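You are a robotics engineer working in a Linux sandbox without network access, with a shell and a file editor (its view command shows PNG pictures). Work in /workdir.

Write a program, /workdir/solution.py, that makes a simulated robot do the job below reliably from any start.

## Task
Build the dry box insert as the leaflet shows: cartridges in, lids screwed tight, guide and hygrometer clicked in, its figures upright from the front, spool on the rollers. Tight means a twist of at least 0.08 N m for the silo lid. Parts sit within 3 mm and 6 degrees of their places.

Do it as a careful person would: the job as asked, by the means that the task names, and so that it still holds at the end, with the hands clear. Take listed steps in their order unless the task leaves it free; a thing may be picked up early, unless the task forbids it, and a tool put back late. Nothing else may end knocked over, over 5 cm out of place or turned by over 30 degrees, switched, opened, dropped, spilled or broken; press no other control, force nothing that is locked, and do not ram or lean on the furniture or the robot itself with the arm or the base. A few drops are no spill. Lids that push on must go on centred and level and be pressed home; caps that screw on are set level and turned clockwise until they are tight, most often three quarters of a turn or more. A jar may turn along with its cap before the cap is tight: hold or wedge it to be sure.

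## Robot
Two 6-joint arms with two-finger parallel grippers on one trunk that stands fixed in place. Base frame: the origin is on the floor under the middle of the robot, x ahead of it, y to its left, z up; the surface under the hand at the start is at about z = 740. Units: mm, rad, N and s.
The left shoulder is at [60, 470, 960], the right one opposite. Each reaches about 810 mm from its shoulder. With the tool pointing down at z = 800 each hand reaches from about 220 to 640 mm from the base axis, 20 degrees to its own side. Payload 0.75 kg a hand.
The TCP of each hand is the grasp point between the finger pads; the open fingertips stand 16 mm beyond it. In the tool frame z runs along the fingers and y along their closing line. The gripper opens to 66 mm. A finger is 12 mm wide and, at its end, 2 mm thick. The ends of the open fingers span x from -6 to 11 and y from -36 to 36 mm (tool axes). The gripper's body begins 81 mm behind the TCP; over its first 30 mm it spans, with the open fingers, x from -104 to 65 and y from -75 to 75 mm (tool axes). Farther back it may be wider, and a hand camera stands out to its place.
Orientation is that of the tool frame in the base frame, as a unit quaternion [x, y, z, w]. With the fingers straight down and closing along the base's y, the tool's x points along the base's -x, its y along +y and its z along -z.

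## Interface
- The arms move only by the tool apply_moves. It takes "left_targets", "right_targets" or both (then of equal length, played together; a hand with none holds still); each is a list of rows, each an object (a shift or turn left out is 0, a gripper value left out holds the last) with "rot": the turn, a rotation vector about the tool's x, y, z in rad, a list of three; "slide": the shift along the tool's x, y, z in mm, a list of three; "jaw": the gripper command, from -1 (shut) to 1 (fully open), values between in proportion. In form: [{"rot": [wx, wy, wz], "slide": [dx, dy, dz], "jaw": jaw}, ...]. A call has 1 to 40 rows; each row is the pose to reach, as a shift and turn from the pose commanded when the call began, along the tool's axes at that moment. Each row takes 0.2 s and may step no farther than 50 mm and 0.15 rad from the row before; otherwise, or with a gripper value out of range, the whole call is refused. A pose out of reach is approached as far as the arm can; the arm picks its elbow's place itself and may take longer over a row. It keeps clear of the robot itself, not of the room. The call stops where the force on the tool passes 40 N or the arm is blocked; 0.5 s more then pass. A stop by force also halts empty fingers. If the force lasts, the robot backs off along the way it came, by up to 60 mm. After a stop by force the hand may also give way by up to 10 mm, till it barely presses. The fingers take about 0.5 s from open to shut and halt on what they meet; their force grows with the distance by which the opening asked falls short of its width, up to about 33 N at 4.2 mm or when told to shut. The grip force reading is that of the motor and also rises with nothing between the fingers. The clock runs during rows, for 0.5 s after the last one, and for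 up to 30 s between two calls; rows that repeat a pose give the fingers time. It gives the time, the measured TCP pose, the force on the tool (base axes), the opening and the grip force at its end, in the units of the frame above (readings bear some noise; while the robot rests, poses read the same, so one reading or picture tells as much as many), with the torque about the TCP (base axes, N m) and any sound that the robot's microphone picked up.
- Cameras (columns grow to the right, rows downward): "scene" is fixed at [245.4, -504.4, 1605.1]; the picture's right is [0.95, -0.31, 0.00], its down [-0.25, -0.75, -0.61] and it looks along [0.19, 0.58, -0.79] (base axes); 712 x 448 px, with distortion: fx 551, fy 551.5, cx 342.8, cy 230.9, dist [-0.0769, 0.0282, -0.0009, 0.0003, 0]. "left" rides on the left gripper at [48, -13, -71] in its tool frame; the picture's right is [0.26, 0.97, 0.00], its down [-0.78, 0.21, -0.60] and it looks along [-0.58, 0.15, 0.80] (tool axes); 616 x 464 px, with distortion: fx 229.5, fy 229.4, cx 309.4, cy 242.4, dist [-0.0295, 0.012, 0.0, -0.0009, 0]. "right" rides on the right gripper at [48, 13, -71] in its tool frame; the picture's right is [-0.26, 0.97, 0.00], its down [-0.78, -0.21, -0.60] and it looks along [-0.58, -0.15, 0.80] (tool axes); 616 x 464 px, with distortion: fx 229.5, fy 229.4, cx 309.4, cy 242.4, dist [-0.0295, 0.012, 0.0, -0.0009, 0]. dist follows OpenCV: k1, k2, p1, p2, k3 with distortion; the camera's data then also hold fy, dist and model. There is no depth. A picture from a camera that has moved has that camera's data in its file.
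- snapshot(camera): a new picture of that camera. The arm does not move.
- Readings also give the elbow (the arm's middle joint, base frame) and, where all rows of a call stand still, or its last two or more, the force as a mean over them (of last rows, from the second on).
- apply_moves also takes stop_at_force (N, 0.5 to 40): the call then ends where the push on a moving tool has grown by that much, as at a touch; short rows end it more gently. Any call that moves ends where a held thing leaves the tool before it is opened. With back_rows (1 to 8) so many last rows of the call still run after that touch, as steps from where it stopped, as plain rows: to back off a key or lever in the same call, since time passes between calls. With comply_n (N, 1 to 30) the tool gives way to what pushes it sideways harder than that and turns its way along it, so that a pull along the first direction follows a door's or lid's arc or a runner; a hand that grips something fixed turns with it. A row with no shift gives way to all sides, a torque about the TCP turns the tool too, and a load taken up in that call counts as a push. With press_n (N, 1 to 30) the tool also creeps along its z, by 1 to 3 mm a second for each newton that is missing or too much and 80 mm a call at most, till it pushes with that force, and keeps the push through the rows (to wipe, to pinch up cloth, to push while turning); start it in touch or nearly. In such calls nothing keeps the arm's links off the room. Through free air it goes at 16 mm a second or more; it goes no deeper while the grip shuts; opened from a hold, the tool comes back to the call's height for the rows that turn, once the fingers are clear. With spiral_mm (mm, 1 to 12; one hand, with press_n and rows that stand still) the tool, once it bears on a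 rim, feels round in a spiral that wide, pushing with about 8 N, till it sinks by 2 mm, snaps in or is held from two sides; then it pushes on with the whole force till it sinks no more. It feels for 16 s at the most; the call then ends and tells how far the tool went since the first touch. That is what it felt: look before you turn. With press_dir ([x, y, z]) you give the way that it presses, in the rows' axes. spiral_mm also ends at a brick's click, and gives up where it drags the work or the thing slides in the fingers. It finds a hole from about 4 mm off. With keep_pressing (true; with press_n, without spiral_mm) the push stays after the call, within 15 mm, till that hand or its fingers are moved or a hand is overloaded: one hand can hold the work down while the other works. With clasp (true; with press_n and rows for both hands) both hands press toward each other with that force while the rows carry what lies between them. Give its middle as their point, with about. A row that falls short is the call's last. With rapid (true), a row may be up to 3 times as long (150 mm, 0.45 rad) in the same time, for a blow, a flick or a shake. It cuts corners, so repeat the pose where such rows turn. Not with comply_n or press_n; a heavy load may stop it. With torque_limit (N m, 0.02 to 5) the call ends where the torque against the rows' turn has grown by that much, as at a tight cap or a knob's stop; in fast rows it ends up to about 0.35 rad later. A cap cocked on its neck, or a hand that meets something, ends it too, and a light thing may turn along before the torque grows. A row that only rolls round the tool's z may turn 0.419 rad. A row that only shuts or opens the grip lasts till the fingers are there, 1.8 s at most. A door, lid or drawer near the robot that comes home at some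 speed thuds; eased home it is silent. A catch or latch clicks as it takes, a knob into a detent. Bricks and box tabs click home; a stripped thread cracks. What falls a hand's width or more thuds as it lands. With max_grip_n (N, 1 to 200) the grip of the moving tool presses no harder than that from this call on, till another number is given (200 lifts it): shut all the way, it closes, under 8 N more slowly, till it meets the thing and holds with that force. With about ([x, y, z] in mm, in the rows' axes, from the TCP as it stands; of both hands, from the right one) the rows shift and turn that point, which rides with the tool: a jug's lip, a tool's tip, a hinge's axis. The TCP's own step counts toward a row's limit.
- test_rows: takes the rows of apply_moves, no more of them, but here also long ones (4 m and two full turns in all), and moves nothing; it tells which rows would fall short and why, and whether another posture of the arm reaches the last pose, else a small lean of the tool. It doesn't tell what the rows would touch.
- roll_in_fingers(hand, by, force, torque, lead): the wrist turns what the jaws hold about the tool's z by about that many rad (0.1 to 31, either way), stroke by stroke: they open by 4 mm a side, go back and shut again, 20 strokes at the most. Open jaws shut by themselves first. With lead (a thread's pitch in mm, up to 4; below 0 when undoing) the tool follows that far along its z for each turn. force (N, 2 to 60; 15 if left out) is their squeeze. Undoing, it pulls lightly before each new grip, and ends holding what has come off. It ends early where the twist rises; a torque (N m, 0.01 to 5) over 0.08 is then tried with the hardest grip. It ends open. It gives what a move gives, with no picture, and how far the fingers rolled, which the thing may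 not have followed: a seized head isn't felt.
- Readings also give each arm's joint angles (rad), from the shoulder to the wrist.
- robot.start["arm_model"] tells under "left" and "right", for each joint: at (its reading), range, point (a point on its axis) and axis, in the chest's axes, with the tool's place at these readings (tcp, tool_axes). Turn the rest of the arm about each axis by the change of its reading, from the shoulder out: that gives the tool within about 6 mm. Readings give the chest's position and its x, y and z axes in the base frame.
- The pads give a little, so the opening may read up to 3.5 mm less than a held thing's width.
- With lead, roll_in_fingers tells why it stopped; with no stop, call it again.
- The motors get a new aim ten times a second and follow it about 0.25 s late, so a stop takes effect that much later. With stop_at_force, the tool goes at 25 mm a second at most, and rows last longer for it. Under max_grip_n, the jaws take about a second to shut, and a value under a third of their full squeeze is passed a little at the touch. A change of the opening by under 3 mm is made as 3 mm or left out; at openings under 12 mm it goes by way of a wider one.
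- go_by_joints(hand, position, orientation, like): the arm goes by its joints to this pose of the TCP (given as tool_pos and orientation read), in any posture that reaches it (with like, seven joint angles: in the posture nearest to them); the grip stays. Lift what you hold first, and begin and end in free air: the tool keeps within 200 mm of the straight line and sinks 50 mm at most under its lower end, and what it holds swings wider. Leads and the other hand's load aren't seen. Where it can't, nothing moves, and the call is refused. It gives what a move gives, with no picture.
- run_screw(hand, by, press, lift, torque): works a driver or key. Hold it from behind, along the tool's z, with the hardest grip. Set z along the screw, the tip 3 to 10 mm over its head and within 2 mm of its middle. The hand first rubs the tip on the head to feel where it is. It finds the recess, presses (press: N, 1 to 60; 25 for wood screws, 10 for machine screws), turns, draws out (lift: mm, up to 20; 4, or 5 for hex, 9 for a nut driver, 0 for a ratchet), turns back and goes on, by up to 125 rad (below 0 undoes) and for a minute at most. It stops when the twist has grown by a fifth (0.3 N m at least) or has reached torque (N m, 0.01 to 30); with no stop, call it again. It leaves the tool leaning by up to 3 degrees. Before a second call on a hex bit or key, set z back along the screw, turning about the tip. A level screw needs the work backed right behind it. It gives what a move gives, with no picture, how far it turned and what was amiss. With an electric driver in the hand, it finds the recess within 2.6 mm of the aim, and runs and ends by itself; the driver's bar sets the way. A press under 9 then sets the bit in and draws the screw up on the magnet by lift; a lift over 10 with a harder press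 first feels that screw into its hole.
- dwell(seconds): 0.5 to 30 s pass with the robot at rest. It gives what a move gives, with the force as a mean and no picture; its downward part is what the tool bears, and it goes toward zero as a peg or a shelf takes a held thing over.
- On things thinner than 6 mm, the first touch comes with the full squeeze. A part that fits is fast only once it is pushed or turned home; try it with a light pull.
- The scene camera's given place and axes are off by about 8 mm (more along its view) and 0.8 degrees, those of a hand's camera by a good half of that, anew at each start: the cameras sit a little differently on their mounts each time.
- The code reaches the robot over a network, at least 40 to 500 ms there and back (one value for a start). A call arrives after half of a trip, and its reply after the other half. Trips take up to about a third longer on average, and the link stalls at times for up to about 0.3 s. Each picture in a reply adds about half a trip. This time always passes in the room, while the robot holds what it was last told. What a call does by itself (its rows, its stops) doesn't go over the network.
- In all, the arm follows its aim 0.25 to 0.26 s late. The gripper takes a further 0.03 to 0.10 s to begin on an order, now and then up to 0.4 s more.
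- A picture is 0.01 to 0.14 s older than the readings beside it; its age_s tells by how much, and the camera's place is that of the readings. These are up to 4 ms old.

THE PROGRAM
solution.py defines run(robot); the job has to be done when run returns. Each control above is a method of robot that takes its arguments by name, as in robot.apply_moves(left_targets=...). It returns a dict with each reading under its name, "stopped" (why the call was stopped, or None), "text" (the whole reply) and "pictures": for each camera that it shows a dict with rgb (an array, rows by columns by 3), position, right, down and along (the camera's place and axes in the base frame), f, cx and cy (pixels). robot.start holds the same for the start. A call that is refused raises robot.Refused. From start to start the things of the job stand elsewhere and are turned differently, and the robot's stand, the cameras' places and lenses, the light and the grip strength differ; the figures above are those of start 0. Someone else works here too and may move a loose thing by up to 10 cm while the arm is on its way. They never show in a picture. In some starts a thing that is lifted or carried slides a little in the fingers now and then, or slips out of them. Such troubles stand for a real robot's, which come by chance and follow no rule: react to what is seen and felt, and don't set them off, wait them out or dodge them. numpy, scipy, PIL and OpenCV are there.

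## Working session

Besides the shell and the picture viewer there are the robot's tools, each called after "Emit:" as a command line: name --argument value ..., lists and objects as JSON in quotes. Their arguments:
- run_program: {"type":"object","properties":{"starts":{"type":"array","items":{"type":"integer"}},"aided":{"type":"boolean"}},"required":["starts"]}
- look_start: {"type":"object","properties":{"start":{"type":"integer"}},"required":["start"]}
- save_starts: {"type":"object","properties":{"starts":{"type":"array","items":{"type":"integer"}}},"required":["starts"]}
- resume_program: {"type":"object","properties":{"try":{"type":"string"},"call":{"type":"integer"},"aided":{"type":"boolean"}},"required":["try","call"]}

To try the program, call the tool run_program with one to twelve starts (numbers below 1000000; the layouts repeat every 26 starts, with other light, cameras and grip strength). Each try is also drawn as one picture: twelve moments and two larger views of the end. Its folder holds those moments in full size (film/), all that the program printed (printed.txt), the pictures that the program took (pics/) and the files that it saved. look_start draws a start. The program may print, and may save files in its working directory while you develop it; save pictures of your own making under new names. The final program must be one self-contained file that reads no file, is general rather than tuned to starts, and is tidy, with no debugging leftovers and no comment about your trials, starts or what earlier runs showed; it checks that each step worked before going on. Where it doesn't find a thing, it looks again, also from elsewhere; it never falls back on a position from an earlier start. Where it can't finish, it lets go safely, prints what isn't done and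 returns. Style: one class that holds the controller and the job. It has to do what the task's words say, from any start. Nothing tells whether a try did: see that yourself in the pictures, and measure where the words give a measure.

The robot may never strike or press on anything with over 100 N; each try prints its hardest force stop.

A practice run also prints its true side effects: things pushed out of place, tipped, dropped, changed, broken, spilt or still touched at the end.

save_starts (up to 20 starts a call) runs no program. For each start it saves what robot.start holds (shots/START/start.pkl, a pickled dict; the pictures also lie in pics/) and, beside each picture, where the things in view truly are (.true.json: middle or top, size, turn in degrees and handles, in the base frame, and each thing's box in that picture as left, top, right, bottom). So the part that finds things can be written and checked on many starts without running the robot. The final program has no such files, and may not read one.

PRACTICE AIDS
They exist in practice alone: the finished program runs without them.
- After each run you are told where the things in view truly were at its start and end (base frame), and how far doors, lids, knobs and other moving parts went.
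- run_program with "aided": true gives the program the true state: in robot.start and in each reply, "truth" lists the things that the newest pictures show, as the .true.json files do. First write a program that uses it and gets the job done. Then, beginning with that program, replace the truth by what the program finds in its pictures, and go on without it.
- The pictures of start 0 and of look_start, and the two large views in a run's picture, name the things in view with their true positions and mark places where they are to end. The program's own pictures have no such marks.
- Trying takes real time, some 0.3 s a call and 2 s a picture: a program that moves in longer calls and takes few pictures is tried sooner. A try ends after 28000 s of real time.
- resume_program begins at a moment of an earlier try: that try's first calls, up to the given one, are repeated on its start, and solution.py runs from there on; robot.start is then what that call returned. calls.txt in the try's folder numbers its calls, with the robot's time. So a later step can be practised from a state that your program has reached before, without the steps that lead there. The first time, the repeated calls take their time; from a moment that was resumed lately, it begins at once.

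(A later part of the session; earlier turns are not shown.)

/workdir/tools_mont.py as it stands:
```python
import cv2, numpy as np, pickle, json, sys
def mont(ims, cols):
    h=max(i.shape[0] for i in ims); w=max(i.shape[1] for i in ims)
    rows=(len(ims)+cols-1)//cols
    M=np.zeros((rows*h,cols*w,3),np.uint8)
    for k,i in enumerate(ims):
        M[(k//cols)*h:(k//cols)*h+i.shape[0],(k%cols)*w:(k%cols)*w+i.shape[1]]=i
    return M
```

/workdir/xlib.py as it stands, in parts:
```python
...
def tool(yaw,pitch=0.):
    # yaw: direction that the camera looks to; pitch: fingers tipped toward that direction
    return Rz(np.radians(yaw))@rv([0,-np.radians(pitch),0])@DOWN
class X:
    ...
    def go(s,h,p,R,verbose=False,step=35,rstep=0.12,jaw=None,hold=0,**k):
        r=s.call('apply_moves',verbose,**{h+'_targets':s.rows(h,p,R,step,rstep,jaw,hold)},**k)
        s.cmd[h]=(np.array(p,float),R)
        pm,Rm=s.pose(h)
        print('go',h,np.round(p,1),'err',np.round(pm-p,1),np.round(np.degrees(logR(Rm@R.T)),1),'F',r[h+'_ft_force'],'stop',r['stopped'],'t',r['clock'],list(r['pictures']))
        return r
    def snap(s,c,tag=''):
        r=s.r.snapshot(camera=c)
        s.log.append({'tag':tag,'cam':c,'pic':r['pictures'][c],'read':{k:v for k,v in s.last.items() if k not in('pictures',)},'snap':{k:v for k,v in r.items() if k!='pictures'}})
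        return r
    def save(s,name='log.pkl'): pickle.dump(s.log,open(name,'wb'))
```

View /workdir/v/a.png

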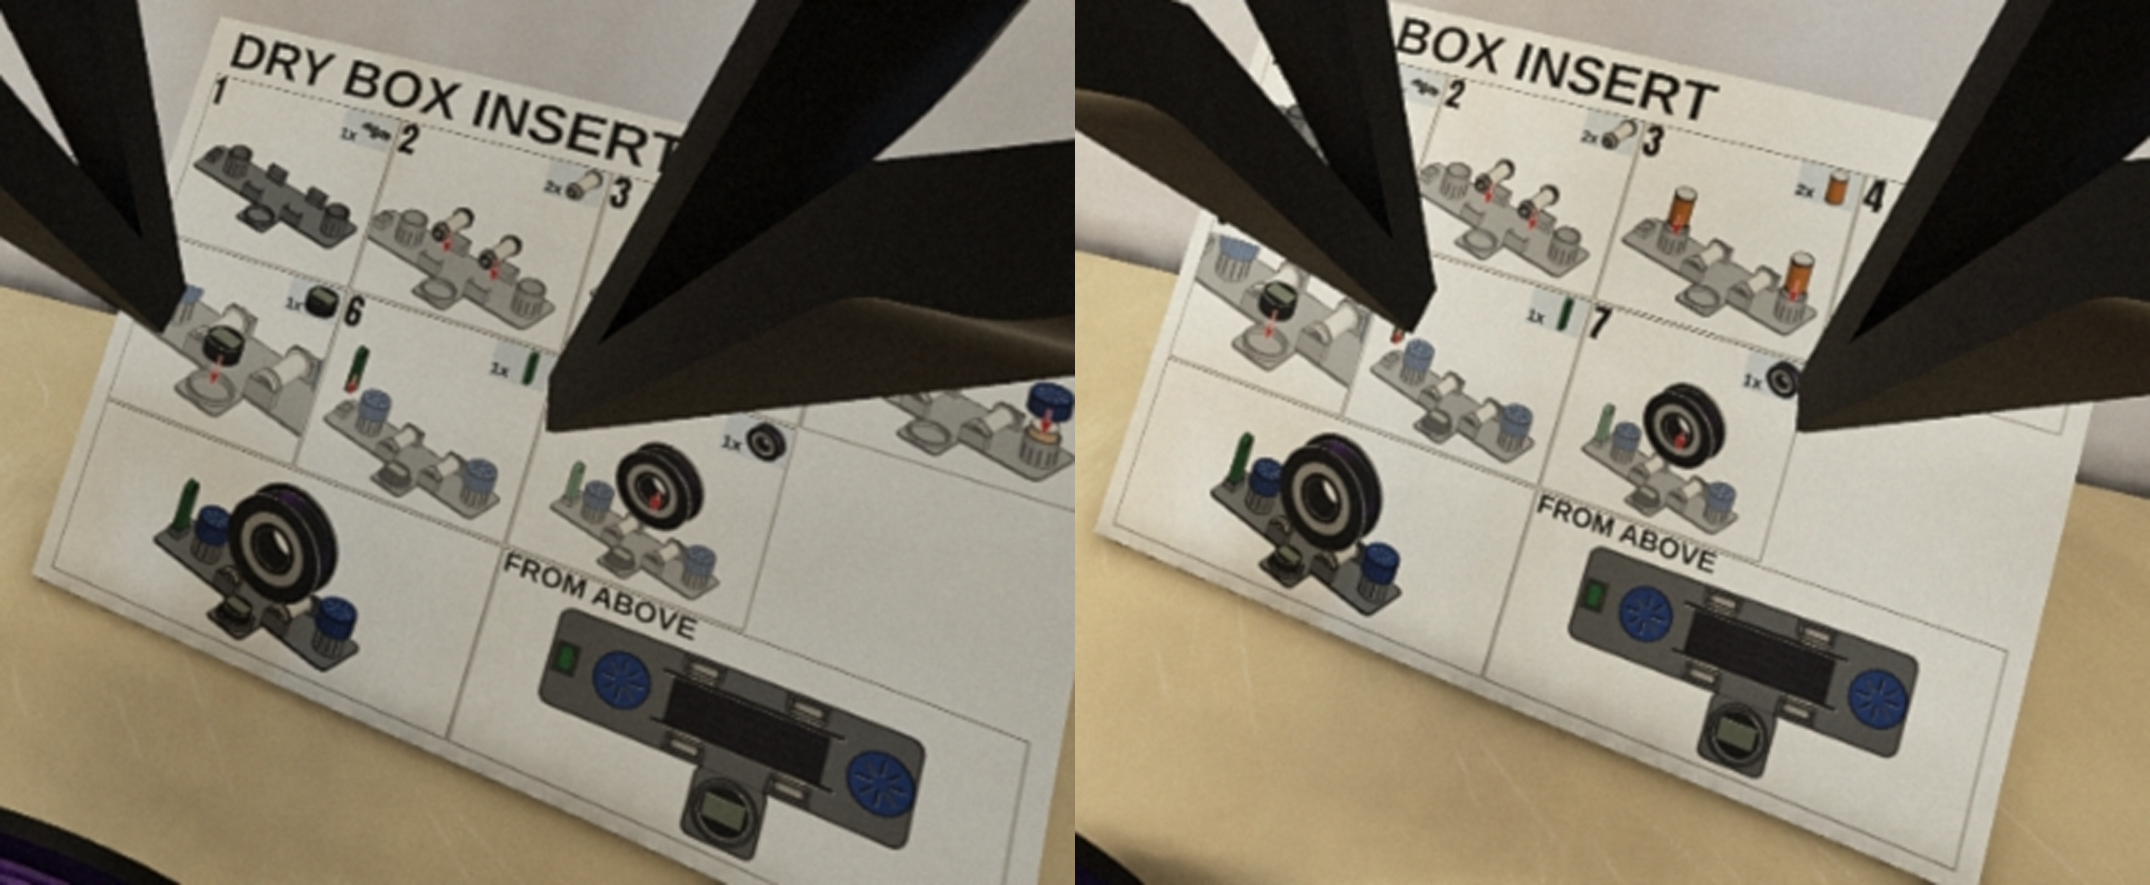

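View /workdir/runs/004_start13/film.png

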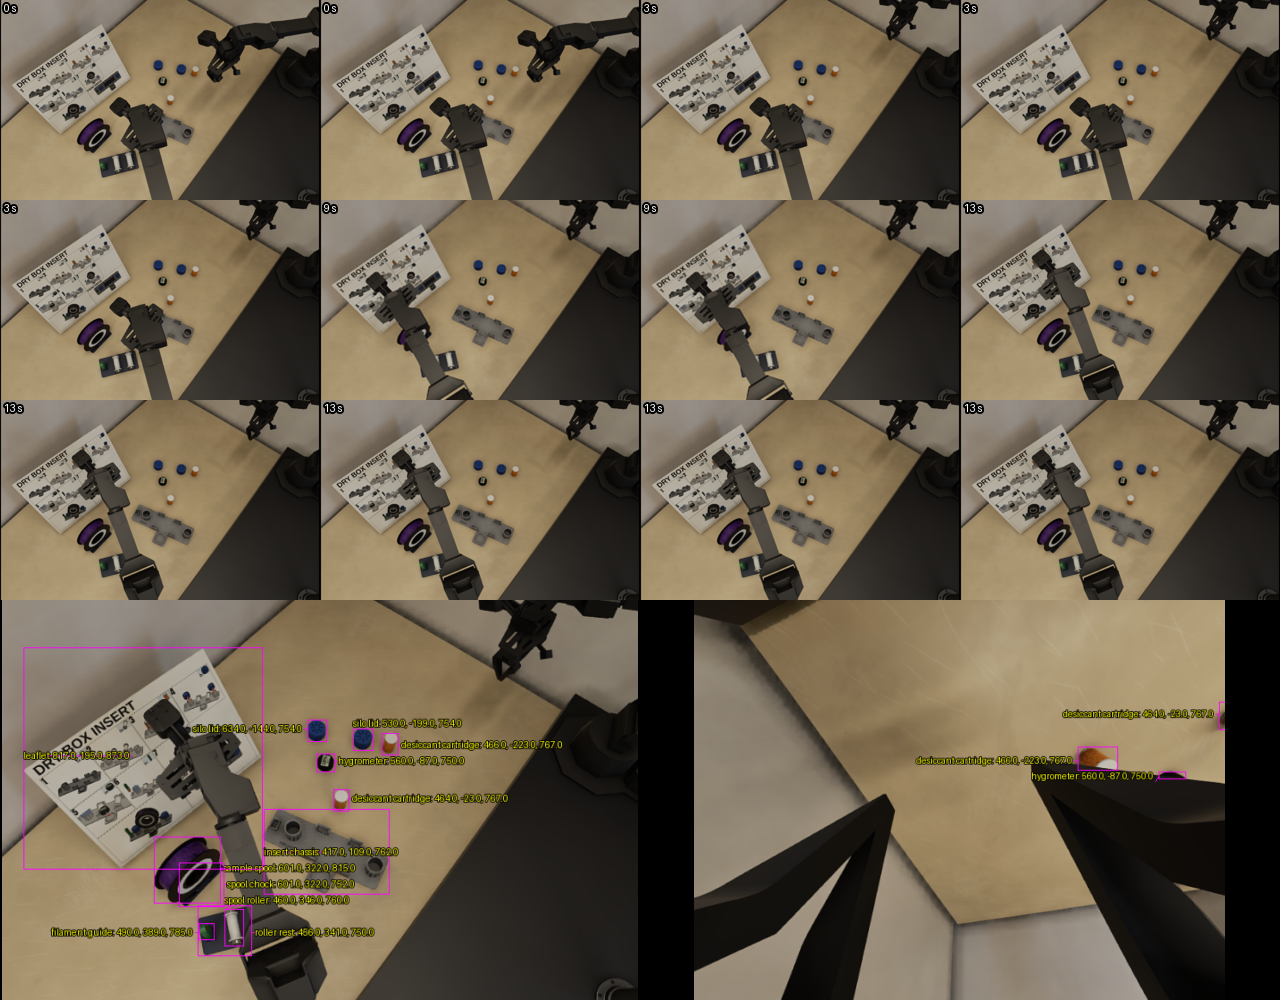

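```bash
cd /workdir; cat xlib.py > solution.py; cat >> solution.py <<'E'
def run(robot):
    x=X(robot)
    x.go('right',[330,-400,1000],tool(0))
    def v(h,p,yaw,pitch=0,tag='',**k):
        x.go(h,p,tool(yaw,pitch),hold=2,**k); x.snap(h,tag)
    c=np.array([417,109,0.])
    for yaw in (-45,0,45,90,-90,-135):
        d=np.array([np.cos(np.radians(yaw)),np.sin(np.radians(yaw)),0])
        v('left',c+d*25+[0,0,880],yaw,0,'ch')
    a=np.radians(-166); ex=np.array([np.cos(a),np.sin(a),0]); ey=np.array([-np.sin(a),np.cos(a),0])
    for (u,w,yaw) in [(-125,0,-76),(-90,0,-76),(-35,0,-76),(0,-50,-76),(35,0,-76),(100,0,-76),(100,0,14),(35,10,14),(-35,10,14),(-100,10,14),(-125,10,60),(0,-40,104),(0,10,104)]:
        d=np.array([np.cos(np.radians(yaw)),np.sin(np.radians(yaw)),0])
        v('left',c+ex*u+ey*w+d*10+[0,0,822],yaw,0,'chn')
    x.go('left',[417,200,900],tool(0))
    for p,yaw in [([456,341,880],0),([456,341,880],54),([440,320,825],54),([440,320,825],-36),([470,389,860],0),([470,389,860],54),([490,389,870],-36),([520,322,900],0)]:
        v('left',p,yaw,0,'rest')
    x.go('left',[520,322,940],tool(0))
    for p,yaw in [([601,322,940],0),([601,322,940],-90),([580,322,940],60)]:
        v('left',p,yaw,0,'spool')
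    x.go('left',[330,400,1000],tool(0))
    for p,yaw,pit in [([466,-223,840],0,0),([530,-199,830],0,0),([530,-199,810],0,0),([560,-87,830],40,20),([560,-87,795],40,20)]:
        v('right',p,yaw,pit,'parts')
    x.snap('scene')
    x.save()
E
```

```text
(no output)
```

Emit:
run_program --starts '[13]' --aided true

```text
start 13: the program ran to its end; ended at 116 s after 75 calls; force stops 0; side effects: none; picture: runs/005_start13/film.png
truly, at the start (base frame, mm): insert chassis middle [417.0, 109.0, 762.0], turned -166.0 degrees; spool roller middle [460.0, 346.0, 760.0], turned -36.0 degrees; spool roller middle [428.0, 301.0, 760.0], turned -36.0 degrees; desiccant cartridge middle [464.0, -23.0, 767.0], turned 1.0 degrees; desiccant cartridge middle [466.0, -223.0, 767.0], turned -89.0 degrees; sample spool middle [601.0, 322.0, 815.0], turned -91.0 degrees; silo lid middle [634.0, -144.0, 754.0], turned -93.0 degrees; silo lid middle [530.0, -199.0, 754.0], turned -49.0 degrees; hygrometer middle [560.0, -87.0, 750.0], turned -63.0 degrees; filament guide middle [490.0, 389.0, 785.0], turned -126.0 degrees; roller rest middle [456.0, 341.0, 750.0], turned -126.0 degrees; spool chock middle [601.0, 322.0, 752.0], turned -91.0 degrees; leaflet middle [817.0, 195.0, 873.0], turned -97.0 degrees
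truly, at the end (base frame, mm): insert chassis middle [417.0, 109.0, 762.0], turned -166.0 degrees; spool roller middle [460.0, 346.0, 760.0], turned -36.0 degrees; spool roller middle [428.0, 301.0, 760.0], turned -36.0 degrees; desiccant cartridge middle [464.0, -23.0, 767.0], turned 1.0 degrees; desiccant cartridge middle [466.0, -223.0, 767.0], turned -89.0 degrees; sample spool middle [601.0, 322.0, 815.0], turned -91.0 degrees; silo lid middle [634.0, -144.0, 754.0], turned -93.0 degrees; silo lid middle [530.0, -199.0, 754.0], turned -49.0 degrees; hygrometer middle [560.0, -87.0, 750.0], turned -63.0 degrees; filament guide middle [490.0, 389.0, 785.0], turned -126.0 degrees; roller rest middle [456.0, 341.0, 750.0], turned -126.0 degrees; leaflet middle [817.0, 195.0, 873.0], turned -97.0 degrees; spool chock middle [601.0, 322.0, 752.0], turned -91.0 degrees
r [0.1 0.8 1.5] [ 0.3 -0.2  0.5] F [-6.1, 6.3, 0.9] stop None t 44.6 []
go left [463.1 110.2 822. ] err [ 0.5 -0.3  3.8] [ 0.4 -0.1  0.3] F [-7.4, 6.7, -0.1] stop None t 46.8 []
go left [526.2 125.9 822. ] err [2.2 0.5 2. ] [ 0.2 -0.1  0.5] F [-11.2, 8.4, -0.6] stop None t 48.9 []
go left [545.7 138.2 822. ] err [-0.9 -1.5  1.3] [ 0.2  0.1 -0.4] F [-10.7, 7.2, -0.1] stop None t 52.0 []
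go left [404.9 157.5 822. ] err [-1.1  0.9 -7.1] [ 0.6  0.6 -0. ] F [7.1, -6.1, -2.7] stop None t 55.0 []
go left [417. 109. 822.] err [-1.6  0.7  2.4] [-0.1 -0.1 -0.2] F [-5.6, 6.2, 0.0] stop None t 57.1 []
go left [417 200 900] err [-0.3 -2.3 -6.5] [0.3 0.5 0.1] F [7.1, -5.8, -2.1] stop None t 61.5 []
go left [456 341 880] err [-1.  -0.9 -3.2] [0.1 0.7 0.1] F [7.6, -3.2, 0.2] stop None t 63.7 []
go left [456 341 880] err [-1.  -2.  -3.5] [-0.2  0.7 -0.4] F [5.4, -1.3, -1.8] stop None t 67.0 []
go left [440 320 825] err [ 2.6 -2.2  5.1] [-0.6 -0.7 -0.1] F [2.1, 0.1, 2.7] stop None t 69.1 []
go left [440 320 825] err [ 0.6 -1.5  2.3] [-0.5 -0.2 -0. ] F [1.3, -1.2, 0.0] stop None t 73.5 []
go left [470 389 860] err [-4.6 -2.2 -8.3] [-0.1  1.4 -0.3] F [-0.1, -0.3, -3.8] stop None t 76.3 []
go left [470 389 860] err [-3.6 -1.6 -7.2] [-0.4  1.2 -0.5] F [-0.1, -0.3, -3.2] stop None t 79.6 []
go left [490 389 870] err [-1.6 -2.2  0.5] [-0.5  0.  -0.2] F [-2.7, -0.2, 0.8] stop None t 84.1 []
go left [520 322 900] err [-0.4  0.2  0.7] [-0.2  0.3 -0.1] F [-7.1, 2.4, -1.3] stop None t 87.0 []
go left [520 322 940] err [ -2.5   0.6 -12.1] [0.2 1.7 0. ] F [1.0, -0.5, -4.0] stop None t 88.6 []
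go left [601 322 940] err [0.  0.2 0.2] [-0.3  0.2  0.1] F [-13.6, 3.6, -3.5] stop None t 90.4 []
go left [601 322 940] err [-0.4  0.5 -2.2] [-0.1  0.6  0.4] F [-11.7, 3.6, -3.1] stop None t 94.9 []
go left [580 322 940] err [  0.8   1.3 -12.3] [-0.   1.4  0.1] F [13.9, -4.2, 0.2] stop None t 100.9 []
go left [ 330  400 1000] err [ 4.  -0.7 -0.7] [-0.5  0.   0.1] F [5.5, -1.7, 0.7] stop None t 103.9 []
go right [ 466 -223  840] err [-1.9  0.7  0.8] [0.5 0.2 0.1] F [-7.0, -3.7, 1.4] stop None t 106.7 []
go right [ 530 -199  830] err [0.1 4.5 0.4] [ 0.5  0.3 -0.2] F [-8.3, -5.1, 1.4] stop None t 108.8 []
go right [ 530 -199  810] err [0.7 5.1 3.2] [ 0.7  0.  -0.1] F [-1.3, -0.8, 2.5] stop None t 110.7 []
go right [560 -87 830] err [-1.1 -1.3 -0.2] [ 0.1  0.6 -0.3] F [-8.1, -6.3, 0.3] stop None t 113.7 []
go right [560 -87 795] err [2.4 1.6 4.6] [ 0.5 -0.  -0.4] F [1.3, 0.8, 2.1] stop None t 115.5 []
```

```bash
cd /workdir; python3 -c "
from tools_mont import *
L=pickle.load(open('runs/005_start13/log.pkl','rb'))
ims=[]
for i,l in enumerate(L):
    im=cv2.rotate(l['pic']['rgb'][...,::-1],cv2.ROTATE_180); cv2.putText(im,str(i),(5,25),0,0.9,(0,0,255),2); ims.append(im)
cv2.imwrite('v/a.png',mont(ims[:9],3))
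cv2.imwrite('v/b.png',mont(ims[9:18],3))
cv2.imwrite('v/c.png',mont(ims[19:28],3))
cv2.imwrite('v/d.png',mont(ims[28:35],3))
"
```

```text
(no output)
```

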